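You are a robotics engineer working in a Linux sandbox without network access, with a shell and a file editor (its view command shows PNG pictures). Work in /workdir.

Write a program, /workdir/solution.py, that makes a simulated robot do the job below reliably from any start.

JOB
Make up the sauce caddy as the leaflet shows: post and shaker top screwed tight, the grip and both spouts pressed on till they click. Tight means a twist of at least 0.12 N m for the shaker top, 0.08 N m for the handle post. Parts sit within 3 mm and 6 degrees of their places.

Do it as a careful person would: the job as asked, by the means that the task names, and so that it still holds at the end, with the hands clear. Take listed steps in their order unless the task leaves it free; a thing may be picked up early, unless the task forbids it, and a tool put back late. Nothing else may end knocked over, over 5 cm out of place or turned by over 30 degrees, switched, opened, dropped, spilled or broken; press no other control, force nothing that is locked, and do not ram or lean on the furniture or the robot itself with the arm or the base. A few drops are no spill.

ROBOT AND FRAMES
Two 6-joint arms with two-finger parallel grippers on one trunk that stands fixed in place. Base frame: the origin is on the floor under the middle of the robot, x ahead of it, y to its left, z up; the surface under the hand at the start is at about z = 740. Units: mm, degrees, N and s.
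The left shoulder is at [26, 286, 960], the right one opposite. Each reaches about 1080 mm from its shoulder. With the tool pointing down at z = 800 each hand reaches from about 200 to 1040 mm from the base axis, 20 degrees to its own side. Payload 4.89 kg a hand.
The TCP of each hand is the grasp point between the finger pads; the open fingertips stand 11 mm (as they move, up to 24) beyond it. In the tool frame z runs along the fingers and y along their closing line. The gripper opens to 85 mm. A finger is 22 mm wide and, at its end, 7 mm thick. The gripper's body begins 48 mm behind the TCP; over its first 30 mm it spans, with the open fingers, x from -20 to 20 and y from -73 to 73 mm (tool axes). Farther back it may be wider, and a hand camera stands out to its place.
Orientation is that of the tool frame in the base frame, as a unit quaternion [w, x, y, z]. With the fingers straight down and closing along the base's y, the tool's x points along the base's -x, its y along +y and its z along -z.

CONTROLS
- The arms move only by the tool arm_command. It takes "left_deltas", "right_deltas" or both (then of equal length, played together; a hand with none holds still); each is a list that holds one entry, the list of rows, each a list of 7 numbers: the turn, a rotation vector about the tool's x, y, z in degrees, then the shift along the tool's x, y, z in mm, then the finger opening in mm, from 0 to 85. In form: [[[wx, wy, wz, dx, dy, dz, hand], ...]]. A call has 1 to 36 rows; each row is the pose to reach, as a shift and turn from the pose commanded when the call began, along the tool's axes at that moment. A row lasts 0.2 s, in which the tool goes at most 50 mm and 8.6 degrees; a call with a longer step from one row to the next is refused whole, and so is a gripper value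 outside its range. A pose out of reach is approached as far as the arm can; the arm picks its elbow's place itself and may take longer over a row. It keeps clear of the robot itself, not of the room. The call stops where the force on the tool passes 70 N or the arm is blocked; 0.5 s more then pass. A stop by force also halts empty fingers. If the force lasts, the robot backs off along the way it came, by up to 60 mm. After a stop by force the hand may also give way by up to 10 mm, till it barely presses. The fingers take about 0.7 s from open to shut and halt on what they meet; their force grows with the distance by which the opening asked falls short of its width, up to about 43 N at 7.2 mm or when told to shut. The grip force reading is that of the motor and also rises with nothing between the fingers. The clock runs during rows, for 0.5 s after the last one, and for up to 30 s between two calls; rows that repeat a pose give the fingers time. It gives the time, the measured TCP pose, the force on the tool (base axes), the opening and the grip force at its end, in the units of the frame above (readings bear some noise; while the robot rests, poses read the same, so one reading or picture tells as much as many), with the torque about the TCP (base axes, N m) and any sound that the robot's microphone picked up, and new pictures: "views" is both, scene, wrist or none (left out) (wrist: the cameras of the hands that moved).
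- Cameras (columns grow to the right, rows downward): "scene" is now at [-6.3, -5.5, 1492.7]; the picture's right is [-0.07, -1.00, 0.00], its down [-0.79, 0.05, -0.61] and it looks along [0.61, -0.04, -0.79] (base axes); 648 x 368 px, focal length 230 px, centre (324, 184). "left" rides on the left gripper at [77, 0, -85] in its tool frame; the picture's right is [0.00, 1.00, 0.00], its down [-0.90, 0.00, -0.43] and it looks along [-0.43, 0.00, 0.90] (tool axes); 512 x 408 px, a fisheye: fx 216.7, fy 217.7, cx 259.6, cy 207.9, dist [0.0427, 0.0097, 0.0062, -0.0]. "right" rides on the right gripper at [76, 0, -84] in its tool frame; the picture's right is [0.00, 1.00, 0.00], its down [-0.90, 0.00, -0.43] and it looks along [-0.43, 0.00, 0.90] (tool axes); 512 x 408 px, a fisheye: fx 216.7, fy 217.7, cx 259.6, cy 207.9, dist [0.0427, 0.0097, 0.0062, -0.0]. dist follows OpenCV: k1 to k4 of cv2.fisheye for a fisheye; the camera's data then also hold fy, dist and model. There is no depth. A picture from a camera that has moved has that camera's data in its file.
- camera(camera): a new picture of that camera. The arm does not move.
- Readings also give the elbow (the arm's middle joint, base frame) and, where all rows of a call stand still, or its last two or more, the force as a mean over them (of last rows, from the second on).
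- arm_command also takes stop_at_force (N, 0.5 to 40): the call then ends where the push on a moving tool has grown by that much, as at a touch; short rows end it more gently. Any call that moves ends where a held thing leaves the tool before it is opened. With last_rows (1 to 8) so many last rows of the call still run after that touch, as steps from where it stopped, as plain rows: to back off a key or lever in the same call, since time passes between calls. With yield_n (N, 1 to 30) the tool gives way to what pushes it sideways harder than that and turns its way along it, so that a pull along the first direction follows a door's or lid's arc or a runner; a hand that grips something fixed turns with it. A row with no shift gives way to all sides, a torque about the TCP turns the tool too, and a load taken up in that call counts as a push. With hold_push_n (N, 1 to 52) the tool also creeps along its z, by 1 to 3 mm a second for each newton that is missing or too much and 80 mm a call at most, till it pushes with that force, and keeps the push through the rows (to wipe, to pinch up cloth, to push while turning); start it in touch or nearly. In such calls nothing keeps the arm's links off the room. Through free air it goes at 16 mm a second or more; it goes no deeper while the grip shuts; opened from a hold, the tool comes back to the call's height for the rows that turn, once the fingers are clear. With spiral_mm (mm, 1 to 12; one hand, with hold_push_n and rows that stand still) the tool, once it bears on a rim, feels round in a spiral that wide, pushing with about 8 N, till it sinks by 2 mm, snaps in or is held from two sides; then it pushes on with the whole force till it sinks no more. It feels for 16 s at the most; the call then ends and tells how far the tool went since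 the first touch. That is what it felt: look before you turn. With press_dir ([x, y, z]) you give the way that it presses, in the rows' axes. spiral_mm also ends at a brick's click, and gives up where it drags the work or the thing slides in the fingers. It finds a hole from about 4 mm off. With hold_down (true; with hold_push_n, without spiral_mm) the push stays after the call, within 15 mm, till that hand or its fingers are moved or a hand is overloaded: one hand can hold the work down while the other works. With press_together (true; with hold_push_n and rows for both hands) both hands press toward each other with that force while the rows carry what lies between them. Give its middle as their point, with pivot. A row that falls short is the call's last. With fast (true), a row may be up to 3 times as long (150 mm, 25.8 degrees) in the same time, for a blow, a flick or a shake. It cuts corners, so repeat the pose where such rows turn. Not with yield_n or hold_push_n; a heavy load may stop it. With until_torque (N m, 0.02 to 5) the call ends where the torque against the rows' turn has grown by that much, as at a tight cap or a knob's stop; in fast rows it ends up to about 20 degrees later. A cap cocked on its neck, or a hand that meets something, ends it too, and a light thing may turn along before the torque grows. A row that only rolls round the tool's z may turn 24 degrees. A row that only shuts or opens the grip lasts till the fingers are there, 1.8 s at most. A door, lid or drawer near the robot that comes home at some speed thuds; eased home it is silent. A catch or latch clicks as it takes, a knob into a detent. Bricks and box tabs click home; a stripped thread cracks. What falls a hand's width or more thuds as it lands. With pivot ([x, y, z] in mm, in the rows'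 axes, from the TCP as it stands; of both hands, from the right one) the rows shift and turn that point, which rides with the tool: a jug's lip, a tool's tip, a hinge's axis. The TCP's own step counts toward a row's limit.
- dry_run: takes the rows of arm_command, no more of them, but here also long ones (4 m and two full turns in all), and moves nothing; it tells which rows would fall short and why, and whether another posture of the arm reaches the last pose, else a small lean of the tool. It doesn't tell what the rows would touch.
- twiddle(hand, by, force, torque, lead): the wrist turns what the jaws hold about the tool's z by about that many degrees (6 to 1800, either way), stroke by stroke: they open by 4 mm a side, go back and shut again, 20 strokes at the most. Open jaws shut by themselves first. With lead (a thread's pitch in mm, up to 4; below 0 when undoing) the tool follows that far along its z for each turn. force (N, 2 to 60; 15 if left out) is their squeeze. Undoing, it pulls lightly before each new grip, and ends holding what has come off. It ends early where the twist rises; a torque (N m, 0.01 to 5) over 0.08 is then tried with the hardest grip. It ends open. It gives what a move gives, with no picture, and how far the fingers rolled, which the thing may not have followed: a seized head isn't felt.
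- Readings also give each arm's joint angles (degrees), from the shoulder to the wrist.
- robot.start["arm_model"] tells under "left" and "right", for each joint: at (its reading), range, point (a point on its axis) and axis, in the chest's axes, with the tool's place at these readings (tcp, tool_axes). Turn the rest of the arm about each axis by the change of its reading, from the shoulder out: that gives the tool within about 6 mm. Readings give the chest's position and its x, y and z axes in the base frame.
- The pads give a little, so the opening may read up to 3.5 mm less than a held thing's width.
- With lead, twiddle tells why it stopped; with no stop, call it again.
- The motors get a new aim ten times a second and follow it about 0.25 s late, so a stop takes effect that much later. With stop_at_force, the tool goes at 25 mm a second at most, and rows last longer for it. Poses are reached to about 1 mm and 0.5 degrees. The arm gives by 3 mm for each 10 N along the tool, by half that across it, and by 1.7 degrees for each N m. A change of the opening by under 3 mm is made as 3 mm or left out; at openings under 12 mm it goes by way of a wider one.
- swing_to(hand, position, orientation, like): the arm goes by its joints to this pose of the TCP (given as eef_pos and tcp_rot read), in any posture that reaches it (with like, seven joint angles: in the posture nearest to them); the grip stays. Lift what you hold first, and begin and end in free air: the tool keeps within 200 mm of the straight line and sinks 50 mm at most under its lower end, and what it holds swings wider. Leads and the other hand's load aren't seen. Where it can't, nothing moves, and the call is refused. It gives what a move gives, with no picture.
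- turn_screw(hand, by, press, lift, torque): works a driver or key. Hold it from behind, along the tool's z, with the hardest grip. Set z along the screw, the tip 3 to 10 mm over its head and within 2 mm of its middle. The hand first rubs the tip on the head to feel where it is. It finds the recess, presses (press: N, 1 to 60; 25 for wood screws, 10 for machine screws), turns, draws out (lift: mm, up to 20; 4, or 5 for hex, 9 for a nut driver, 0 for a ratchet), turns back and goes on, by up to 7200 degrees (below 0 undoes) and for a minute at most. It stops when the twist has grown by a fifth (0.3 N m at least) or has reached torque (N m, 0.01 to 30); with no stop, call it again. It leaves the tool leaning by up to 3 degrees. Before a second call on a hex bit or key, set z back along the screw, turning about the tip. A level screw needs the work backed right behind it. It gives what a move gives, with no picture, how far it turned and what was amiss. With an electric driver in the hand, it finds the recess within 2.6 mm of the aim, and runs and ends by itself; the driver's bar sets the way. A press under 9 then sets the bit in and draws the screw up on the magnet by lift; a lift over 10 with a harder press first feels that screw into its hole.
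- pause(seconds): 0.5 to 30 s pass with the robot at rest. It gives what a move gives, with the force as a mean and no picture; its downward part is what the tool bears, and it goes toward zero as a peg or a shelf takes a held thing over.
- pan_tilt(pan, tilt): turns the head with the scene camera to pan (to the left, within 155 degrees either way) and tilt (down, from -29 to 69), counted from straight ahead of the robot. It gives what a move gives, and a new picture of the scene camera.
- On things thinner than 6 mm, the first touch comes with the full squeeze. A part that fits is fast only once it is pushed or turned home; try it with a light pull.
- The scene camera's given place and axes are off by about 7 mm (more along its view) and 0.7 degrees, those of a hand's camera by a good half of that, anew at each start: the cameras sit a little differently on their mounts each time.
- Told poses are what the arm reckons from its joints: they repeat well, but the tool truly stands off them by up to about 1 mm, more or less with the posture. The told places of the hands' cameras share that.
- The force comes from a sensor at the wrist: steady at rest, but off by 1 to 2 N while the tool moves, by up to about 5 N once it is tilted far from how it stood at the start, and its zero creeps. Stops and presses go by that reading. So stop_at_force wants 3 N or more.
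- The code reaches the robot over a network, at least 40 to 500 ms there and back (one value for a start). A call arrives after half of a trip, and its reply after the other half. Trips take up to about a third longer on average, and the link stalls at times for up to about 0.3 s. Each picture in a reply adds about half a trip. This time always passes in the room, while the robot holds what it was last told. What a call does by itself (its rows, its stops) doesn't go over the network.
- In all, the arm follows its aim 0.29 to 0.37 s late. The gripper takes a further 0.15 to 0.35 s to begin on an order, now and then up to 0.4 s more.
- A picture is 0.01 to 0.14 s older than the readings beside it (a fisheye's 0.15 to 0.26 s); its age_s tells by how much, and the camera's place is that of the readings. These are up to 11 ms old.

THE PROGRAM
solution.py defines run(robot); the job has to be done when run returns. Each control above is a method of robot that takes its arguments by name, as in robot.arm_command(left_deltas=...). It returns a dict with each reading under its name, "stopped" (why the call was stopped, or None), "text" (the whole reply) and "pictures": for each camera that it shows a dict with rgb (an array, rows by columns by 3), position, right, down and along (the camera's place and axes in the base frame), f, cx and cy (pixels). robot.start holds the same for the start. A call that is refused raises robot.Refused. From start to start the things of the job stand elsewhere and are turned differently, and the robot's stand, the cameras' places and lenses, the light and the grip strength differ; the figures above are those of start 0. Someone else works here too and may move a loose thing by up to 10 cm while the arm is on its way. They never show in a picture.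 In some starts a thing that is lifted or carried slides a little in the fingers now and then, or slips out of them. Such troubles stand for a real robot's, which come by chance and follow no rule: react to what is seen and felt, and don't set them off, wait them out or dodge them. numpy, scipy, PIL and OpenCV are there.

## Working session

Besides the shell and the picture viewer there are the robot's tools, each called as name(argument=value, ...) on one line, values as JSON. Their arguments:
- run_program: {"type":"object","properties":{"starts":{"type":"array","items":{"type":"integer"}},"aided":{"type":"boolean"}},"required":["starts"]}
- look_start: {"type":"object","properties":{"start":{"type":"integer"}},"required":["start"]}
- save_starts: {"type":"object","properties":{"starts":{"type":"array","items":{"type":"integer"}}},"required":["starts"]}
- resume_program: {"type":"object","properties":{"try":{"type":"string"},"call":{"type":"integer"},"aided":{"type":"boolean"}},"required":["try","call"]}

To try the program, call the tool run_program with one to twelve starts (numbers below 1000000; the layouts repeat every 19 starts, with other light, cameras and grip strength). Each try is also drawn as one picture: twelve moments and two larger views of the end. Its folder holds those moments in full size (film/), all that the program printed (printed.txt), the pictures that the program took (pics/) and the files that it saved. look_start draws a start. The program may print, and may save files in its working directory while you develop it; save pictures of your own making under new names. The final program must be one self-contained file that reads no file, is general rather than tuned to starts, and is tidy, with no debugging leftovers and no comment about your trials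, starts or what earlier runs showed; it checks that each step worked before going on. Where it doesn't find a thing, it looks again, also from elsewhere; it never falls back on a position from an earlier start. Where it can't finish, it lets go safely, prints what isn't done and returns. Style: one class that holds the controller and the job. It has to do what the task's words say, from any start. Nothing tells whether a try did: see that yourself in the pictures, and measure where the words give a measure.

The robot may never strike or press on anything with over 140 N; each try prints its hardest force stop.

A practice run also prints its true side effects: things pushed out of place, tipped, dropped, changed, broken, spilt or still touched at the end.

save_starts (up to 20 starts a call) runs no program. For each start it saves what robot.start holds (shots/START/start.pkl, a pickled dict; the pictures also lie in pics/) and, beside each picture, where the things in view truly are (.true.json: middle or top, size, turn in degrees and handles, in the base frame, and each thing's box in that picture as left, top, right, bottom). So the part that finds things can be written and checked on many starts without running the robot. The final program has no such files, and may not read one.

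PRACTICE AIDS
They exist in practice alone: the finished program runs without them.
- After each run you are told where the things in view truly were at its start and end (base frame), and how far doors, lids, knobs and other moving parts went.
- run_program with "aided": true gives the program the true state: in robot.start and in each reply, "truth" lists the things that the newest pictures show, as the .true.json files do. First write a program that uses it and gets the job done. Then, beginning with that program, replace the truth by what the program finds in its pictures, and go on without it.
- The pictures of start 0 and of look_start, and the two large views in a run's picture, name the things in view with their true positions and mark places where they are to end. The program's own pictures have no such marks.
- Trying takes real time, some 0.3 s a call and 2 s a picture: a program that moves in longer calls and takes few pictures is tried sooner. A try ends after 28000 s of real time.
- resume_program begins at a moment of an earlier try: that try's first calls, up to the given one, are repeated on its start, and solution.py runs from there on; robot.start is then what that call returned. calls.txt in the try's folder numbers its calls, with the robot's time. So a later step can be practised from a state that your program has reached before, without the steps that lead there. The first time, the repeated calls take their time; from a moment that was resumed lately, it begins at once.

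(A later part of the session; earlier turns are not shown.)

View /tmp/a.png

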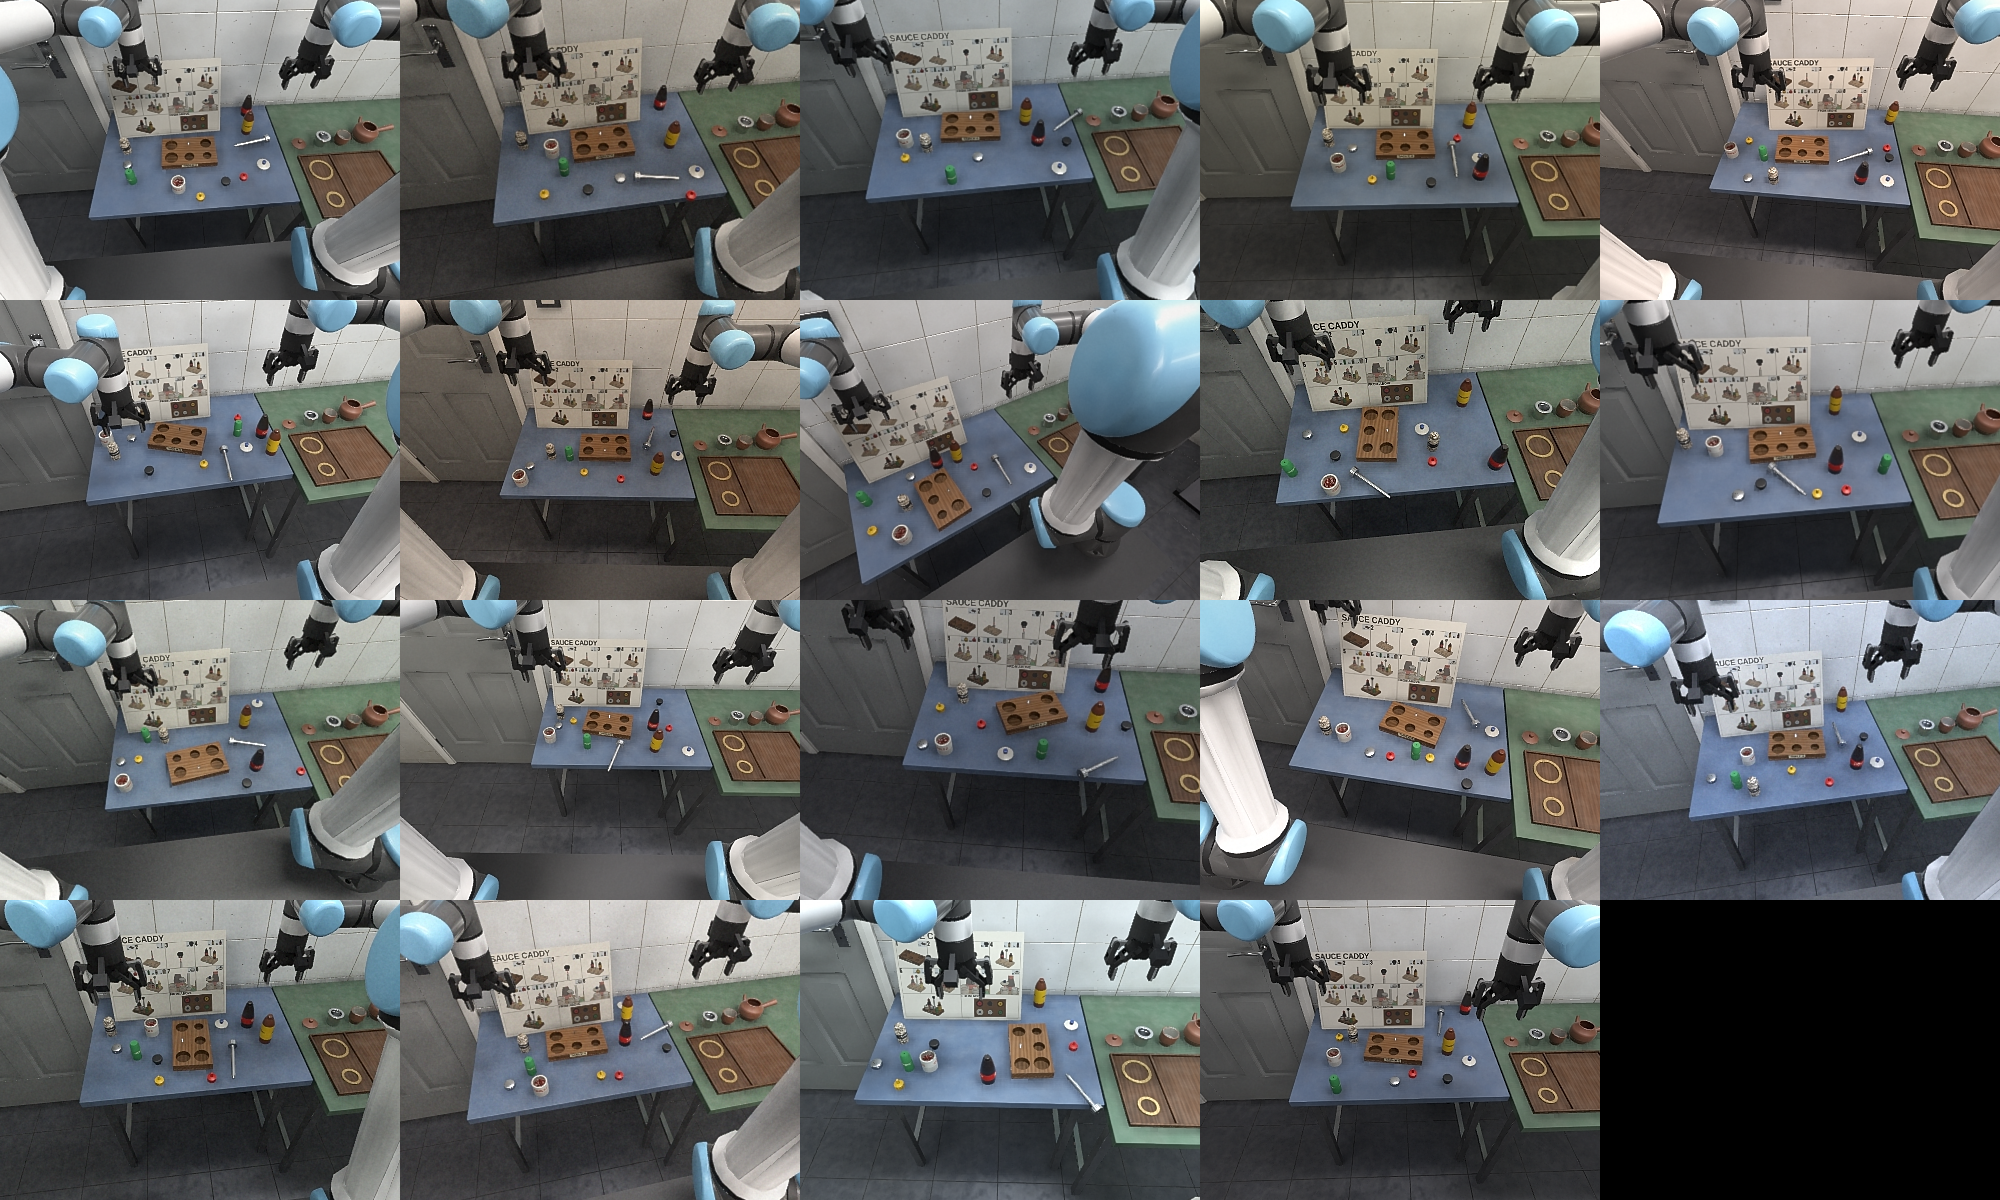

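```bash
mkdir -p /workdir/src && cd /workdir && df -h . | tail -1 && cat > src/a_geometry.py <<'EOF'
"""Make up the sauce caddy as its leaflet shows.

Units are mm, degrees, N and N m, in the base frame.  A tool pose is [x, y, z, yaw, lean]: the TCP, the heading of the
tool, and how far the fingers are swung from straight down towards that heading.  A part's place is (origin, axis): the
middle of its underside and the direction from there to its top.
"""
from functools import lru_cache
from types import SimpleNamespace

import cv2
import numpy as np
from scipy.ndimage import gaussian_filter1d, map_coordinates
from scipy.optimize import least_squares
from scipy.spatial.transform import Rotation

TABLE = 740.0
DECK = TABLE + 30.0
CADDY_HALF = (105.0, 64.0)
HANDS = ("left", "right")
SIDE = {"left": 1, "right": -1}
Z = np.array([0.0, 0.0, 1.0])
UP = np.array([0.0, 0.0, 1.0, 0.0, 0.0])
ARM_GIVE = 0.41  # mm by which the commanded pose runs ahead of the tool for each N of push


def part(label, seat, home, entry, hold, width, outline, host=None):
    """Describe a part.

    seat: its place in the caddy's own axes; home: the height of its underside over the table once fitted; entry: how
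    far it sinks from the first possible touch; hold, width: the height of the fingertips on it and its width there;
    outline: (radius, height, colour of the stretch that ends there), from the underside up; host: the part it goes on.
    """
    profile = np.array([point[:2] for point in outline], float)
    return SimpleNamespace(label=label, seat=seat, home=home, entry=entry, hold=hold, width=width, host=host,
                           profile=profile, colours=[point[2] for point in outline], height=profile[-1, 1])


def spout_outline(colour):
    return [(14, 0, colour), (14, 15, colour), (4.5, 19, colour), (2.3, 33, colour)]


# In the leaflet's order.
PARTS = {
    "post": part("handle post", (0, 30), 30, 12, 110, 13,
                 [(16, 0, "steel"), (16, 16, "steel"), (7, 16, "steel"), (7, 136, "steel"), (4, 136, "steel"),
                  (4, 146, "steel")]),
    "grip": part("handle grip", (0, 30), 165, 11, 9, 33.5,
                 [(11, 0, "black"), (11, 13, "black"), (17, 16, "black"), (17, 23, "black"), (14, 26, "black")], "post"),
    "soy": part("soy bottle", (-68, 30), 10, 20, 99.5, 18,
                [(21, 0, "black"), (23, 2, "black"), (23, 24, "black"), (23, 48, "red"), (19.5, 72, "black"),
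                 (12.5, 98, "black"), (9, 98, "black"), (9, 108, "black")]),
    "vinegar": part("vinegar bottle", (68, 30), 10, 20, 109.5, 18,
                    [(19, 0, "brown"), (21, 2, "brown"), (21, 22, "brown"), (21, 83, "yellow"), (17.5, 96, "brown"),
                     (12, 108, "brown"), (9, 108, "brown"), (9, 118, "brown")]),
    "red": part("red spout", (-68, 30), 108, 10, 3, 28, spout_outline("red"), "soy"),
    "yellow": part("yellow spout", (68, 30), 118, 10, 3, 28, spout_outline("yellow"), "vinegar"),
    "pot": part("chilli pot", (-68, -30), 10, 20, 32, 48,
                [(22, 0, "white"), (24, 2, "white"), (24, 52, "white"), (20, 52, "white")]),
    "shaker": part("pepper shaker", (0, -30), 10, 20, 42, 36,
                   [(16.5, 0, "pepper"), (18, 2, "pepper"), (18, 27, "pepper"), (18, 45, "black"), (18, 61, "pepper"),
                    (16, 63, "pepper"), (13.2, 63, "pepper"), (13.2, 73, "pepper")]),
    "picks": part("toothpick holder", (68, -30), 10, 20, 42, 31,
                  [(14, 0, "green"), (15.5, 2, "green"), (15.5, 64, "green"), (12, 72, "green")]),
    "top": part("shaker top", (0, -30), 73.6, 9.4, 2, 35,
                [(17.5, 0, "steel"), (17.5, 12, "steel"), (12, 16.5, "steel"), (3, 18, "steel")], "shaker"),
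    "lid": part("chilli pot lid", (-68, -30), 55, 7, 16, 15.5,
                [(18, 0, "white"), (18, 7, "white"), (24, 7, "white"), (24, 9, "white"), (6.5, 15, "white"),
                 (7.8, 25, "blue"), (6, 28, "blue")], "pot"),
}
WELLS = {"soy": 23.75, "vinegar": 21.75, "pot": 24.75, "shaker": 18.75, "picks": 16.25}
PRESSED = ("grip", "red", "yellow")
# Length and turn of each thread, the twist to reach, the push while running down and the push while tightening.
THREADS = {"post": SimpleNamespace(length=4.0, turn=1440, twist=0.11, push=6, final_push=6),
           "top": SimpleNamespace(length=5.4, turn=540, twist=0.14, push=10, final_push=20)}


# ---------------------------------------------------------------------------------------------------------- geometry

def heading(yaw):
    angle = np.radians(yaw)
    return np.stack([np.cos(angle), np.sin(angle), np.zeros_like(angle)], -1)


def unit(vectors):
    return vectors / (np.linalg.norm(vectors, axis=-1, keepdims=True) + 1e-9)


def axes_about(axis):
    """A rotation matrix whose third column is the given direction."""
    first = unit(np.cross([0.0, 1.0, 0.0] if abs(axis[2]) > 0.7 else Z, axis))
    return np.stack([first, np.cross(axis, first), axis], 1)


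def tool_axes(pose):
    pose = np.asarray(pose, float)
    ahead, side = heading(pose[..., 3]), heading(pose[..., 3] + 90)
    lean = np.radians(pose[..., 4])[..., None]
    along = ahead * np.sin(lean) - Z * np.cos(lean)
    return np.stack([np.cross(side, along), side, along], -1)


def tip_reach(opening):
    """How far the fingertips stand beyond the TCP."""
    return np.sqrt(57.5 ** 2 - (opening / 2 - 5.7) ** 2) - 33.2


def pose_with(local, point, yaw, lean):
    """The poses that bring a point given in the tool's axes to a point in the room."""
    yaw, lean = np.broadcast_arrays(np.asarray(yaw, float), np.asarray(lean, float))
    pose = np.concatenate([np.zeros(yaw.shape + (3,)), yaw[..., None], lean[..., None]], -1)
    pose[..., :3] = point - tool_axes(pose) @ np.asarray(local, float)
    return pose


def tip_pose(point, yaw, lean, opening):
    return pose_with([0, 0, tip_reach(opening)], point, yaw, lean)


def grasp_pose(name, origin, yaw, lean):
    """The poses that hold an upright part; a leaning fingertip keeps its lower corner off what lies beneath it."""
    spec = PARTS[name]
    corner = 11 * abs(np.sin(np.radians(lean))) if name in ("soy", "vinegar", "red", "yellow", "top", "lid") else 0
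    return tip_pose(origin + Z * (spec.hold + corner), yaw, lean, spec.width)


def interpolate(poses, step, turn):
    """Fill a list of poses with steps of at most `step` mm and `turn` degrees, leaving out the first."""
    path = [np.asarray(poses[0], float)]
    for goal in poses[1:]:
        start, change = path[-1], np.asarray(goal, float) - path[-1]
        count = max(1, int(np.ceil(max(np.linalg.norm(change[:3]) / step, np.hypot(*change[3:]) / turn))))
        path += [start + change * k / count for k in range(1, count + 1)]
    return np.array(path[1:])


def box_points(x, y, z, pitch):
    ticks = [np.linspace(low, high, int(np.ceil(abs(high - low) / pitch)) + 1) for low, high in (x, y, z)]
    points = np.stack(np.meshgrid(*ticks, indexing="ij"), -1)
    shell = np.ones(points.shape[:3], bool)
    shell[1:-1, 1:-1, 1:-1] = False
    return points[shell]


@lru_cache(maxsize=None)
def hand_points(opening):
    """Points all over the gripper and its camera, in the tool's axes."""
    half, tip = opening / 2, tip_reach(opening)
    finger = [box_points((-11, 11), (half, half + 7.5), (tip - 6, tip), 8),
              box_points((-11, 11), (half, half + 13), (tip - 38, tip - 6), 11),
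              box_points((-16, 16), (half, half + 31), (tip - 52, tip - 41), 11)]
    for share in np.linspace(0, 1, 5):
        y = (1 - share) * (half + 31) + share * (62 + 0.13 * opening)
        z = (1 - share) * (tip - 50) - share * (62 + 0.3 * opening)
        finger.append(box_points((-19, 19), (10, y), (z, z), 12))
    finger = np.vstack(finger)
    body = [39 * heading(np.arange(0, 360, 15.0)) + Z * z for z in (-100, -130, -160, -200, -250, -295)]
    plug = box_points((-55, -28), (-16, 16), (-123, -82), 11)
    camera = box_points((60, 98), (-18, 18), (-118, -80), 13)
    return np.vstack([finger, finger * [1, -1, 1], *body, plug, camera])


def radius_at(name, height):
    radii, heights = PARTS[name].profile.T
    heights = heights + 1e-6 * np.arange(len(heights))
    return np.maximum(np.interp(height - 0.01, heights, radii), np.interp(height + 0.01, heights, radii))


def solid_points(name, place):
    """Points all over a part that stands or lies at the given place."""
    heights = np.unique(np.r_[PARTS[name].profile[:, 1], np.arange(0, PARTS[name].height, 12)])
    ring = heading(np.arange(0, 360, 30.0))
    points = np.vstack([ring * radius_at(name, height) + Z * height for height in heights])
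    return place[0] + points @ axes_about(place[1]).T


def arm_posture(hand, poses):
    """For each pose, the margin in degrees to the arm's limits, and the centres of balls that cover its wrist."""
    axes, sign = tool_axes(poses), -SIDE[hand]
    shoulder = np.array([60.0, 420.0 * SIDE[hand], 960.0])
    wrist = poses[:, :3] - 242 * axes[:, :, 2]
    x, y = (wrist - shoulder)[:, :2].T
    bearing = np.degrees(np.arctan2(y, x) - sign * np.arcsin(np.minimum(134 / np.hypot(x, y), 1)))
    ahead, side = heading(bearing), heading(bearing + 90)
    link = np.cross(axes[:, :, 2], side)
    bend = np.degrees(np.arcsin(np.minimum(np.linalg.norm(link, axis=1), 1)))
    link = unit(link)
    middle = wrist - 100 * link
    span = np.hypot(np.sum((middle - shoulder) * ahead, 1), middle[:, 2] - shoulder[2])
    elbow = np.degrees(np.arccos(np.clip((span ** 2 - 425 ** 2 - 392 ** 2) / (2 * 425 * 392), -1, 1)))
    roll = -np.degrees(np.arctan2(np.sum(link * axes[:, :, 1], 1), -np.sum(link * axes[:, :, 0], 1)))
    roll += 360 * np.round((poses[:, 3] - bearing - roll) / 360)
    margin = np.min([elbow - 15, 152 - elbow, bend - 20, 168 - abs(roll)], 0)
    outer = middle - sign * 127 * side
    balls = [middle + sign * 15 * side, middle - 20 * link, (middle + wrist) / 2, (middle + outer) / 2, outer,
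             outer - sign * 20 * side]
    return margin, np.stack(balls, 1)


def caddy_point(caddy, u, v, z):
    return np.array([caddy[0], caddy[1], z]) + u * heading(caddy[2]) + v * heading(caddy[2] + 90)


def local_xy(frame, x, y):
    """Coordinates along and across the heading of a frame given as (x, y, yaw)."""
    cos, sin, _ = heading(frame[2])
    return (x - frame[0]) * cos + (y - frame[1]) * sin, (y - frame[1]) * cos - (x - frame[0]) * sin


def longest_run(flags):
    """First and last index of the longest stretch of true values, or None."""
    edges = np.flatnonzero(np.diff(np.r_[0, flags.astype(int), 0])).reshape(-1, 2)
    if not len(edges):
        return None
    first, end = edges[np.argmax(edges[:, 1] - edges[:, 0])]
    return first, end - 1
EOF
cat > src/c_motion.py <<'EOF'


class SauceCaddyJob:
    """Drives the two arms and makes up the caddy.  A step that goes wrong raises RuntimeError and is tried again."""

    def __init__(self, robot):
        self.robot = robot
        self.reading = robot.start
        self.heard = []
        self.opening = {hand: min(85.0, robot.start[hand + "_gripper_width"]) for hand in HANDS}
        self.mount = {hand: np.zeros(6) for hand in HANDS}
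        self.table = None      # near, far, right and left edge
        self.leaflet = None    # middle of its front foot and the heading into it
        self.caddy = None      # x, y, yaw
        self.places = {}       # every part that is not in a hand
        self.held = None
        self.done = []

    # ------------------------------------------------------------------------------------------------------- moving

    def frame(self, hand):
        w, x, y, z = self.reading[hand + "_tcp_rot"]
        return np.array(self.reading[hand + "_eef_pos"], float), Rotation.from_quat([x, y, z, w]).as_matrix()

    def pose(self, hand):
        position, axes = self.frame(hand)
        yaw = np.degrees(np.arctan2(-axes[0, 1], axes[1, 1]))
        joints = self.reading[hand + "_joint angles"]
        yaw += 360 * np.round((SIDE[hand] * (joints[6] - joints[0]) - yaw) / 360)
        return np.r_[position, yaw, np.degrees(np.arctan2(axes[:, 2] @ heading(yaw), -axes[2, 2]))]

    def command(self, hand, rows, **options):
        """Play rows of turn and shift.  Any stop but an awaited touch is a setback."""
        rows = [[*map(float, row), float(self.opening[hand])] for row in rows]
        self.reading = self.robot.arm_command(**{hand + "_deltas": [rows]}, **options)
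        if self.reading.get("heard"):
            self.heard.append(str(self.reading["heard"]))
        stop = self.reading["stopped"]
        if stop and "as much as was asked" not in stop:
            raise RuntimeError(stop)
        return bool(stop)

    def move(self, hand, *poses, step=45, **options):
        """Go through the poses in straight lines; tell whether a touch ended the move."""
        path = interpolate([self.pose(hand), *poses], step, 8)
        while len(path):
            count = 20 if np.ptp(path[:36, 3]) + np.ptp(path[:36, 4]) > 160 else 36
            leg, path = path[:count], path[count:]
            position, axes = self.frame(hand)
            turns = Rotation.from_matrix(axes.T @ tool_axes(leg)).as_rotvec(degrees=True)
            if self.command(hand, np.c_[turns, (leg[:, :3] - position) @ axes], **options):
                return True
        return False

    def feel(self, hand, pose, force=4, step=3):
        return self.move(hand, pose, step=step, stop_at_force=force)

    def rise(self, hand, height):
        self.move(hand, self.pose(hand) + UP * height, step=15)

    def fingers(self, hand, opening):
        self.opening[hand] = min(opening, 85)
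        self.command(hand, [np.zeros(6)])
        return self.reading[hand + "_gripper_width"]

    def push(self, hand, force, turn=0.0, step=8.0):
        """Push straight down, while turning the fingertips clockwise about the vertical."""
        down = self.frame(hand)[1].T @ -Z
        angles = np.linspace(0, turn, int(np.ceil(turn / step)) + 1)[1:] if turn else np.zeros(6)
        pivot = [0.0, 0.0, float(tip_reach(self.reading[hand + "_gripper_width"]))]
        self.command(hand, [[*down * angle, 0, 0, 0] for angle in angles], hold_push_n=force,
                     press_dir=down.tolist(), pivot=pivot)

    def ease(self, hand):
        """Take the push off the tool."""
        lift = ARM_GIVE * max(self.reading[hand + "_contact_force"][2], 0) * (self.frame(hand)[1].T @ Z)
        self.command(hand, [[0, 0, 0, *lift * share] for share in (0.5, 1)])

    def twist(self, hand):
        """The torque about the vertical through the fingertips."""
        lever = self.frame(hand)[1][:, 2] * tip_reach(self.reading[hand + "_gripper_width"]) / 1000
        return self.reading[hand + "_ft_torque"][2] - np.cross(lever, self.reading[hand + "_contact_force"])[2]

    # ----------------------------------------------------------------------------------------------------- planning

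    def home(self, name):
        return caddy_point(self.caddy, *PARTS[name].seat, TABLE + PARTS[name].home)

    def pillars(self, skip):
        """The parts and the stud as upright cylinders: x, y, radius, top."""
        pillars = [[*self.home("post")[:2], 3, DECK + 12]] if "post" not in skip else []
        for name, (origin, axis) in self.places.items():
            if name in skip:
                continue
            profile = PARTS[name].profile
            if axis[2] > 0.9:
                pillars += [[*origin[:2], max(low[0], high[0]), origin[2] + high[1]]
                            for low, high in zip(profile, profile[1:]) if high[1] > low[1]]
            else:
                for height in np.arange(3, PARTS[name].height, 8):
                    centre, radius = origin + axis * height, radius_at(name, height)
                    pillars.append([*centre[:2], radius + 1, centre[2] + radius])
        return pillars

    def room_gap(self, points, skip):
        """How far each point stays from the wall, the leaflet, the caddy and the parts."""
        x, y, z = np.moveaxis(points, -1, 0)
        behind, across = local_xy(self.leaflet, x, y)
        to_leaflet = np.maximum(np.maximum(0.259 * (z - TABLE) - 0.966 * behind, abs(across) - 210), z - TABLE - 290)
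        u, v = local_xy(self.caddy, x, y)
        to_caddy = np.maximum(np.maximum(abs(u) - CADDY_HALF[0], abs(v) - CADDY_HALF[1]), z - DECK)
        to_next_table = np.maximum(y - self.table[2] + 70, z - TABLE - 110)
        gap = np.minimum(np.minimum(self.table[1] - x, to_leaflet), np.minimum(to_caddy, to_next_table))
        low, high = points.reshape(-1, 3).min(0) - 30, points.reshape(-1, 3).max(0) + 30
        for px, py, radius, top in self.pillars(skip):
            if top > low[2] and low[0] - radius < px < high[0] + radius and low[1] - radius < py < high[1] + radius:
                gap = np.minimum(gap, np.maximum(np.hypot(x - px, y - py) - radius, z - top))
        return gap

    def clearance(self, hand, poses, opening, skip=(), load=None):
        """The free space round the hand at each pose, up to 30 mm; far below zero where the arm cannot go."""
        poses = np.atleast_2d(poses)
        local = hand_points(round(opening))
        body = local[:, 2] < -30
        if load is not None:
            local, body = np.vstack([local, load]), np.r_[body, np.ones(len(load), bool)]
        points = (local @ np.swapaxes(tool_axes(poses), 1, 2) + poses[:, None, :3]).astype(np.float32)
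        margin, balls = arm_posture(hand, poses)
        gap = np.minimum(self.room_gap(points, skip).min(1), points[:, body, 2].min(1) - TABLE)
        gap = np.minimum(gap, np.minimum(self.room_gap(balls, skip), balls[..., 2] - TABLE).min(1) - 48)
        return np.where(margin > 0, np.minimum(gap, 30), margin - 100)

    def merit(self, hand, poses, opening, skip, approach=30):
        """How good each pose is to come down to: roomy, well within reach and with little turn of the wrist."""
        gap = np.minimum(self.clearance(hand, poses, opening, skip),
                         self.clearance(hand, poses + UP * approach, opening, skip))
        reach = np.minimum(arm_posture(hand, poses)[0], 25) / 5
        return np.minimum(gap, 12) + 3 * np.minimum(gap - 3, 0) + reach - abs(poses[:, 3]) / 100

    def route(self, hand, start, goal):
        """Up, across and down, at the lowest height that leaves room all the way."""
        opening, load = self.opening[hand], None
        if self.held and self.held.hand == hand:
            opening, load = PARTS[self.held.name].width, solid_points(self.held.name, self.held.place)
        best_gap, best = -np.inf, None
        for height in np.arange(max(start[2], goal[2]), max(start[2], goal[2], 1120) + 1, 20):
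            for back in (0, 70, 140):
                corners = np.array([start, start, goal, goal])
                corners[:, 2] = height
                corners[1:3, 0] = np.minimum(corners[1:3, 0], max(start[0], goal[0]) - back)
                corners = corners if back else corners[[0, 3]]
                gap = self.clearance(hand, np.vstack([corners[0], interpolate(corners, 15, 8)]), opening, load=load).min()
                if gap > best_gap + 1:
                    best_gap, best = gap, [*corners, goal]
                if gap >= 18:
                    return [*corners, goal]
        if best_gap < 0:
            raise RuntimeError("no free way for the %s hand" % hand)
        return best

    def travel(self, hand, goal):
        """Bring a hand over to a pose, with the other one out of its way."""
        self.park(HANDS[hand == "left"])
        self.move(hand, *self.route(hand, self.pose(hand), np.asarray(goal, float)))

    def park(self, hand):
        goal = np.array([400, 500 * SIDE[hand], 1020, 0, 0.0])
        if np.linalg.norm(self.pose(hand) - goal) > 20:
            self.move(hand, *self.route(hand, self.pose(hand), goal))

    def plan_carry(self, name, origin, target):
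        """Choose the hand, the lean and the two headings for taking an upright part to a target."""
        spec, yaws = PARTS[name], np.arange(-195, 196, 15.0)
        best = SimpleNamespace(merit=-np.inf)
        for lean in (0, 12, -12, 24, -24, -36, -48):
            for hand in HANDS:
                picks, puts = grasp_pose(name, origin, yaws, lean), grasp_pose(name, target, yaws, lean)
                at_pick = self.merit(hand, picks, spec.width + 18, (name,))
                at_put = self.merit(hand, puts, spec.width + 12, (name, spec.host))
                merit = at_pick.max() + at_put.max() - abs(lean) / 4
                if merit > best.merit:
                    best = SimpleNamespace(merit=merit, hand=hand, lean=lean, pick_yaw=yaws[at_pick.argmax()],
                                           put_yaw=yaws[at_put.argmax()])
            if best.merit > 28:
                break
        if best.merit < -20:
            raise RuntimeError("no room to take hold of the " + spec.label)
        return best

    def plan_stand(self, name):
        """Choose how to take a lying part between the fingers and swing it upright onto a free spot."""
        origin, axis = self.places[name]
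        azimuth, elevation = np.degrees(np.arctan2(axis[1], axis[0])), np.degrees(np.arcsin(axis[2]))
        picks = []
        for way, leans in ((1, (-45, -35, -25, -15, 0)), (-1, (45, 35, 25, 15, 0))):
            for yaw in azimuth + 90 - 90 * way + np.array([-360, 0, 360]):
                for lean in leans:
                    for station in (40, 50, 60, 72, 85, 100):
                        low = origin + axis * station
                        low[2] = TABLE + 1.5 + 11 * abs(np.sin(np.radians(lean)))
                        picks.append([*tip_pose(low, yaw, lean, 14), way, station])
        picks = np.array(picks)
        yaws, best = np.arange(-160, 161, 20.0), SimpleNamespace(merit=-np.inf)
        spots = [caddy_point(self.caddy, u, 6, DECK) for u in (-31, 31)]
        for hand in HANDS:
            at_pick = self.merit(hand, picks[:, :5], 34, (name,)) - abs(picks[:, 6] - 50) / 4
            for index in np.argsort(-at_pick)[:30]:
                if at_pick[index] + 17 < best.merit:
                    break
                pick, way = picks[index, :5], picks[index, 5]
                foot = tool_axes(pick).T @ (origin - pick[:3])
                for spot in spots:
                    puts = pose_with(foot, spot, yaws, pick[4] + way * (90 - elevation))
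                    at_put = self.merit(hand, puts, 34, (name,))
                    if at_pick[index] + at_put.max() > best.merit:
                        best = SimpleNamespace(merit=at_pick[index] + at_put.max(), hand=hand, pick=pick, spot=spot,
                                               put=puts[at_put.argmax()], station=picks[index, 6])
        if best.merit < -20:
            raise RuntimeError("no room to stand up the " + PARTS[name].label)
        return best

    def plan_strokes(self, name, origin, first_hand):
        """Choose the hand, the lean and the widest sweep of headings for screwing a part."""
        spec, yaws = PARTS[name], np.arange(-210, 211, 5.0)
        best = SimpleNamespace(merit=-np.inf)
        for lean in (0, 10, -10, 20, -20, 28, -28):
            for hand in HANDS:
                poses = grasp_pose(name, origin, yaws, lean)
                gap = self.clearance(hand, poses, spec.width + 10, (name, spec.host))
                for need in (10, 6, 3):
                    run = longest_run((gap > need) & (arm_posture(hand, poses)[0] > 4))
                    if run is None or run[0] == run[1]:
                        continue
                    middle, sweep = yaws[list(run)].mean(), min(yaws[run[1]] - yaws[run[0]], 180)
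                    merit = min(sweep, 100) * (need + 2) / 12 - abs(lean) / 2 + 25 * (hand == first_hand)
                    if merit > best.merit:
                        best = SimpleNamespace(merit=merit, hand=hand, lean=lean, first=middle + sweep / 2, sweep=sweep)
        if best.merit == -np.inf:
            raise RuntimeError("no room to turn the " + spec.label)
        return best
EOF
```

```text
/dev/vda        252G  1.8G   80G   3% /
```

```bash
cd /workdir && cat > src/e_steps.py <<'EOF'

    # -------------------------------------------------------------------------------------------------------- steps

    def grasp(self, hand, name, width):
        found = self.fingers(hand, 0)
        if abs(found - width) > 2.5:
            raise RuntimeError("the fingers closed to %.1f mm, not on the %s" % (found, PARTS[name].label))

    def take(self, hand, name, place):
        """Note that a part is now in the hand, with its place in the tool's axes."""
        position, axes = self.frame(hand)
        self.places.pop(name)
        self.held = SimpleNamespace(hand=hand, name=name, place=((place[0] - position) @ axes, place[1] @ axes))

    def held_place(self):
        position, axes = self.frame(self.held.hand)
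        return position + axes @ self.held.place[0], axes @ self.held.place[1]

    def release(self, opening):
        hand, name = self.held.hand, self.held.name
        self.places[name] = (self.held_place()[0], Z)
        self.fingers(hand, opening)
        self.held = None

    def stand_up(self, name):
        """Swing a lying part upright and set it down."""
        plan = self.plan_stand(name)
        hand = plan.hand
        self.fingers(hand, 34)
        self.travel(hand, plan.pick + UP * 45)
        self.confirm(hand, name)
        plan = self.plan_stand(name)
        self.travel(hand, plan.pick + UP * 25)
        if self.feel(hand, plan.pick, force=6, step=5) and self.pose(hand)[2] > plan.pick[2] + 3:
            raise RuntimeError("the fingers met something over the " + PARTS[name].label)
        self.grasp(hand, name, PARTS[name].width)
        self.take(hand, name, self.places[name])
        self.rise(hand, 25)
        self.travel(hand, plan.put + UP * 35)
        self.aim(name)
        self.feel(hand, plan.put - UP * 12, step=4)
        self.release(34)
        away = self.pose(hand)
        away[:3] -= 45 * tool_axes(away)[:, 2]
        self.move(hand, away, step=15)

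    def fetch(self, name):
        """Pick up an upright part, centring it between the fingers from two sides."""
        spec = PARTS[name]
        plan = self.plan_carry(name, self.places[name][0], self.home(name))
        hand, opening = plan.hand, spec.width + 18
        self.fingers(hand, opening)
        self.travel(hand, grasp_pose(name, self.places[name][0], plan.pick_yaw, plan.lean)
                    + UP * (spec.height - spec.hold + 20))
        origin = self.confirm(hand, name)[0]
        grasp = grasp_pose(name, origin, plan.pick_yaw, plan.lean)
        self.move(hand, grasp + UP * (spec.height - spec.hold + 8))
        if self.feel(hand, grasp, force=6, step=5) and self.pose(hand)[2] > grasp[2] + 2:
            raise RuntimeError("the fingers met something over the " + spec.label)
        self.grasp(hand, name, spec.width)
        for turn in (90, -90, 70, -70, 50, -50):
            sweep = grasp_pose(name, origin, plan.pick_yaw + np.linspace(0, turn, 13), plan.lean)
            if self.clearance(hand, sweep, spec.width + 12, (name,)).min() > 5:
                self.fingers(hand, spec.width + 12)
                self.move(hand, *sweep[1:])
                self.grasp(hand, name, spec.width)
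                break
        position, axes = self.frame(hand)
        self.take(hand, name, (np.r_[(position + axes[:, 2] * tip_reach(spec.width))[:2], origin[2]], Z))
        self.rise(hand, 25)
        return plan

    def insert(self, name, plan):
        """Lower the held part onto or into its place, trying round about if it lands on a rim."""
        spec, hand = PARTS[name], plan.hand
        rest = THREADS[name].length if name in THREADS else 0

        def pose_at(origin):
            return pose_with(self.held.place[0], origin, plan.put_yaw, plan.lean)

        self.travel(hand, pose_at(self.home(name) + Z * (spec.entry + 30)))
        target = self.aim(name)
        for shift in [np.zeros(3), *1.5 * heading(np.arange(0, 360, 60.0)), *3 * heading(np.arange(20, 380, 40.0))]:
            self.move(hand, pose_at(target + shift + Z * (spec.entry + 4)), step=15)
            self.feel(hand, pose_at(target + shift - Z * 5), force=5)
            if self.held_place()[0][2] < target[2] + rest + (spec.entry - rest) / 2:
                return
            self.rise(hand, 4)
        raise RuntimeError("the %s did not go into its place" % spec.label)

    def clicked(self):
        return any("snap" in sound or "click" in sound for sound in self.heard)

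    def press(self, name, plan):
        """Push a cap home till it clicks: first in the fingers, then harder with the fingertips on its top."""
        spec, hand = PARTS[name], plan.hand
        for force in (12, 20):
            if not self.clicked():
                self.push(hand, force)
        self.ease(hand)
        self.release(spec.width + 12)
        origin = np.r_[self.places[name][0][:2], self.home(name)[2]]
        self.places[name] = (origin, Z)
        self.rise(hand, spec.height - spec.hold + 8)
        if self.clicked():
            return
        shoulder, yaws = origin + Z * (spec.height if name == "grip" else 19), np.arange(-195, 196, 15.0)
        poses = np.vstack([tip_pose(shoulder, yaws, lean, 13) for lean in (0, 10, -10)])
        pose = poses[np.argmax(self.merit(hand, poses, 13, (name, spec.host)) - abs(poses[:, 4]) / 2)]
        self.fingers(hand, 13)
        self.travel(hand, pose + UP * 20)
        self.feel(hand, pose - UP * 5)
        for force in (25, 33, 41, 47, 52):
            if not self.clicked():
                self.push(hand, force)
        self.ease(hand)
        self.rise(hand, 25)
        if not self.clicked():
            raise RuntimeError("the %s did not click" % spec.label)

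    def screw(self, name, plan):
        """Run a part down its thread stroke by stroke, till the twist has stayed high through two strokes."""
        spec, thread = PARTS[name], THREADS[name]
        self.release(spec.width + 10)
        centre = np.r_[self.places[name][0][:2], self.home(name)[2]]
        strokes = self.plan_strokes(name, centre, plan.hand)
        hand, turned, tight = strokes.hand, 0.0, 0
        self.rise(plan.hand, spec.height - spec.hold + 12)
        self.fingers(hand, spec.width + 10)
        start = grasp_pose(name, centre + Z * thread.length, strokes.first, strokes.lean)
        self.travel(hand, start + UP * (spec.height - spec.hold + 12))
        self.feel(hand, start, force=6, step=5)
        while tight < 2:
            if turned > thread.turn + 900:
                raise RuntimeError("the %s does not get tight" % spec.label)
            self.grasp(hand, name, spec.width)
            final = tight > 0 or turned >= thread.turn
            sweep = min(strokes.sweep, 60 if final else thread.turn + 20 - turned)
            rest = self.twist(hand)
            self.push(hand, thread.final_push if final else thread.push, sweep)
            turned += sweep
            tight = tight + 1 if self.twist(hand) - rest > thread.twist else 0
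            self.trace("stroke %s turned %d twist %.3f" % (name, turned, self.twist(hand) - rest), hand)
            self.ease(hand)
            self.fingers(hand, spec.width + 10)
            if tight < 2:
                origin = centre + Z * thread.length * max(0.0, 1 - turned / thread.turn)
                yaws = np.linspace(strokes.first - sweep, strokes.first, int(np.ceil(sweep / 7.5)) + 1)
                self.move(hand, *grasp_pose(name, origin, yaws[1:], strokes.lean))
        self.places[name] = (centre, Z)
        self.rise(hand, spec.height - spec.hold + 20)
        return hand

    def fit(self, name):
        spec = PARTS[name]
        if self.places[name][1][2] < 0.9:
            self.stand_up(name)
        plan = self.fetch(name)
        hand = plan.hand
        self.heard = []
        self.insert(name, plan)
        if name in PRESSED:
            self.press(name, plan)
        elif name in THREADS:
            hand = self.screw(name, plan)
        else:
            self.release(spec.width + 12)
            self.rise(hand, spec.height - spec.hold + 20)
        self.verify(hand, name)

    def let_go(self):
        """Open whatever is shut and lift both hands clear."""
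        for hand in HANDS:
            if self.held and self.held.hand == hand and self.reading[hand + "_gripper_width"] > 5:
                self.feel(hand, self.pose(hand) - UP * 250, step=5)
            self.fingers(hand, max(self.reading[hand + "_gripper_width"] + 14, 30))
            if self.pose(hand)[2] < 1000:
                self.rise(hand, 60)
        self.held = None

    def run(self):
        self.first_survey()
        for name in PARTS:
            for _ in range(4):
                try:
                    self.fit(name)
                    self.done.append(name)
                    break
                except (RuntimeError, self.robot.Refused) as trouble:
                    print("%s: %s" % (PARTS[name].label, trouble))
                    self.let_go()
                    self.survey()
            else:
                break
        for hand in HANDS:
            self.park(hand)
        print("not done:", [name for name in PARTS if name not in self.done])
EOF
cat > src/x_aid.py <<'EOF'

import pickle, time, traceback
np.set_printoptions(suppress=True,precision=1,linewidth=200)
FULL={'soy':'soy bottle','vinegar':'vinegar bottle','pot':'chilli pot','shaker':'pepper shaker','picks':'toothpick holder','lid':'chilli pot lid','post':'handle post','grip':'handle grip','red':'red spout','yellow':'yellow spout','top':'shaker top'}
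def true_place(t,n):
    a=heading(t['yaw'])*np.sin(np.radians(t['tilt']))+Z*np.cos(np.radians(t['tilt']))
    return np.array(t['centre'])-a*PARTS[n].height/2,a
class Aided(SauceCaddyJob):
    def __init__(self,robot):
        super().__init__(robot); self.log=[]; self.truth={}; self.note(robot.start)
    def note(self,rep):
        for x in rep.get('truth') or []: self.truth[x['name']]=x
    def trace(self,tag,h):
        l=self.reading; print('   ',tag,'t',l['time_s'],h,self.pose(h),'F',l[h+'_contact_force'],'w',l[h+'_gripper_width'],l.get('heard',''))
    def shot(self,hand,tag):
        rep=self.robot.camera(camera=hand); self.note(rep); p=dict(rep['pictures'][hand]); p['rgb']=cv2.imencode('.png',p['rgb'])[1].tobytes()
        self.log.append(dict(tag=tag,hand=hand,pic=p,truth=dict(self.truth),seen=[x['name'] for x in rep['truth']],reading={k:v for k,v in self.reading.items() if k not in('pictures','truth','arm_model')},held=self.held and (self.held.name,self.held.place),done=list(self.done),places=dict(self.places)))
    def from_truth(self):
        for n,k in FULL.items():
            if k in self.truth: self.places[n]=true_place(self.truth[k],n)
        t=self.truth['wooden caddy']; self.caddy=np.array([*t['centre'][:2],t['yaw']])
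        t=self.truth['caddy leaflet']; self.leaflet=np.array([*(np.array(t['centre'])-73*heading(t['yaw']+90))[:2],t['yaw']+90])
        y=self.truth['clay lid']['centre'][1]+88
        self.table=np.array([t['centre'][0]-400,t['centre'][0]+78,y,y+760])
    def first_survey(self):
        for h in HANDS: self.move(h,[500,170*SIDE[h],1060,0,0])
        for h in HANDS: self.shot(h,'first')
        self.note(self.robot.camera(camera='scene'))
        self.from_truth()
        for h in HANDS:
            for yaw,lean,d in ((0,0,240),(70,0,250),(-70,0,250)):
                p=pose_with(np.array([77,0,-85])+d*np.array([-.23,0,.97]),caddy_point(self.caddy,0,0,DECK),yaw,lean)
                while self.clearance(h,p,85)[0]<20 and p[2]<1080: p[2]+=15
                self.travel(h,p); self.shot(h,'calib')
            self.sweep(h)
        self.from_truth()
    def sweep(self,h):
        y=self.table[3]-130 if h=='left' else self.table[2]+130
        for x in (self.table[1]-150,self.table[0]+190):
            self.travel(h,[x,y,980,0,0]); self.shot(h,'side')
    def survey(self):
        for h in HANDS:
            self.fingers(h,85); self.travel(h,[self.table[0]+200,self.caddy[1]+60*SIDE[h],1000,0,0]); self.shot(h,'again'); self.sweep(h)
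        self.from_truth(); print({n:(np.round(o),np.round(a,2).tolist()) for n,(o,a) in self.places.items() if n not in self.done})
    def confirm(self,hand,name):
        self.shot(hand,'confirm '+name); old=self.places[name]; self.from_truth(); new=self.places[name]
        d=np.linalg.norm(new[0]-old[0])
        if d>2: print('    MOVED',name,old[0],new[0],new[1])
        if d>8 or new[1]@old[1]<.9: raise RuntimeError('moved')
        return new
    def aim(self,name):
        h=self.held.hand; self.shot(h,'aim '+name); old=self.caddy; self.from_truth(); o,a=self.places.pop(name)
        if np.abs(old-self.caddy).max()>1.5: print('    CADDY MOVED',old,self.caddy)
        p,R=self.frame(h); d=(o-p)@R-self.held.place[0]; da=a@R-self.held.place[1]
        print('    in hand',name,d,np.degrees(da),'SLID' if np.linalg.norm(d)>1.8 or np.linalg.norm(da)>.04 else '')
        if np.linalg.norm(d)>1.8: self.held.place=((o-p)@R,a@R)
        host=PARTS[name].host
        return np.r_[self.places[host][0][:2],self.home(name)[2]] if host else self.home(name)
    def feel(self,hand,pose,**kw):
        r=super().feel(hand,pose,**kw)
        if self.held: print('    feel',self.held.name,r,self.held_place()[0]-self.home(self.held.name),self.reading[hand+'_contact_force'])
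        return r
    def push(self,hand,force,turn=0.0,**kw):
        super().push(hand,force,turn,**kw)
        if not turn: self.trace('push %d'%force,hand)
    def verify(self,hand,name):
        self.shot(hand,'verify '+name); self.from_truth(); o,a=self.places[name]
        print('==',name,hand,'t',self.reading['time_s'],'off',o-self.home(name),'tilt',self.truth[FULL[name]]['tilt'],self.caddy,self.heard)
def run(robot):
    j=Aided(robot)
    try: j.run()
    except Exception: traceback.print_exc()
    pickle.dump(j.log,open('log.pkl','wb'))
EOF
cat src/a_geometry.py src/c_motion.py src/e_steps.py src/x_aid.py > solution.py
cat > dev/t_plan2.py <<'EOF'
import sys,json,pickle,time; sys.path.insert(0,'.')
from solution import *
class R: pass
for s in range(19):
    r=R(); r.start=pickle.load(open(f'shots/{s}/start.pkl','rb')); j=Aided(r)
    j.truth={t['name']:t for f in ('scene','left','right') for t in json.load(open(f'shots/{s}/pics/000_{f}.true.json'))['things']}
    j.truth.setdefault('caddy leaflet',{'centre':[{9:820,15:900}.get(s,0),30,883],'yaw':-90})
    j.from_truth(); t=time.time(); out=[]
    for n in PARTS:
        if n=='post':
            p=j.plan_stand(n); out.append('stand %s %.0f s%d'%(p.hand[0],p.merit,p.station)); j.places[n]=(p.spot,Z)
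        p=j.plan_carry(n,j.places[n][0],j.home(n)); out.append('%s %s %.0f/%d'%(n[:3],p.hand[0],p.merit,p.lean)); j.places[n]=(j.home(n),Z)
        if n in THREADS:
            q=j.plan_strokes(n,j.home(n),p.hand); out.append('[%s %d %d %.0f]'%(q.hand[0],q.lean,q.sweep,q.merit))
    print(s,' '.join(out),'%.0fs'%(time.time()-t))
EOF
python3 dev/t_plan2.py
```

```text
0 stand l 24 s85 pos l 34/0 [l 0 180 125] gri l 34/0 soy r 31/12 vin r 34/0 red l 34/0 yel l 33/0 pot l 32/0 sha l 30/12 pic r 32/0 top r 31/12 [r 20 120 115] lid l 34/0 1s
1 stand l 30 s50 pos l 34/0 [l 0 180 125] gri l 34/0 soy r 34/0 vin r 34/0 red l 34/0 yel l 34/0 pot l 33/0 sha l 30/12 pic l 31/0 top l 29/0 [l 20 120 115] lid r 31/0 2s
2 stand r 33 s50 pos l 34/0 [l 0 180 125] gri r 34/0 soy l 34/0 vin r 34/0 red r 33/0 yel l 33/0 pot l 28/0 sha l 29/12 pic l 32/0 top l 29/0 [l 20 115 115] lid l 34/0 1s
3 stand l 31 s50 pos l 34/0 [l 0 180 125] gri l 34/0 soy l 34/0 vin r 34/0 red r 34/0 yel l 33/0 pot l 32/0 sha l 30/12 pic l 32/0 top l 31/12 [l 20 120 115] lid r 34/0 2s
4 stand r 33 s50 pos l 34/0 [l 0 180 125] gri r 34/0 soy l 34/0 vin r 34/0 red r 34/0 yel l 34/0 pot l 33/0 sha r 31/12 pic l 29/0 top r 29/0 [r 20 115 115] lid l 34/0 1s
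5 stand l 33 s50 pos l 34/0 [l 0 180 125] gri l 34/0 soy r 34/0 vin r 34/0 red r 34/0 yel r 34/0 pot l 31/12 sha l 29/12 pic r 32/0 top l 31/12 [l 20 120 115] lid r 34/0 1s
6 stand r 34 s50 pos l 34/0 [l 0 180 125] gri r 34/0 soy r 34/0 vin l 34/0 red l 34/0 yel l 34/0 pot r 30/0 sha r 29/12 pic l 30/0 top r 29/12 [r -20 120 115] lid r 34/0 2s
7 stand l 34 s50 pos l 34/0 [l 0 180 125] gri l 34/0 soy l 34/0 vin l 34/0 red l 34/0 yel r 34/0 pot l 30/0 sha l 29/12 pic l 31/12 top r 28/0 [r 20 100 115] lid l 31/0 1s
8 stand r 33 s50 pos l 34/0 [l 0 180 125] gri r 34/0 soy l 34/0 vin r 34/0 red l 34/0 yel l 34/0 pot r 30/12 sha l 29/12 pic r 30/0 top l 28/0 [l 20 120 115] lid l 33/0 1s
9 stand l 33 s50 pos l 34/0 [l 0 180 125] gri l 34/0 soy l 34/0 vin r 30/12 red l 34/0 yel l 34/0 pot l 34/0 sha l 31/12 pic l 29/0 top l 29/0 [l 20 115 115] lid r 34/0 1s
10 stand l 33 s50 pos l 34/0 [l 0 180 125] gri l 34/0 soy l 34/0 vin r 34/0 red l 33/0 yel l 34/0 pot r 29/0 sha r 28/12 pic l 29/0 top r 29/12 [r -20 115 115] lid r 30/12 1s
11 stand l 33 s50 pos l 34/0 [l 0 180 125] gri r 34/0 soy r 34/0 vin l 34/0 red r 34/0 yel l 33/0 pot l 31/0 sha l 29/12 pic l 29/0 top l 30/12 [l 20 120 115] lid r 34/0 1sTraceback (most recent call last):
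  File "/workdir/dev/t_plan2.py", line 8, in <module>
    j.from_truth(); t=time.time(); out=[]
    ~~~~~~~~~~~~^^
  File "/workdir/solution.py", line 675, in from_truth
    y=self.truth['clay lid']['centre'][1]+88
      ~~~~~~~~~~^^^^^^^^^^^^
KeyError: 'clay lid'
```

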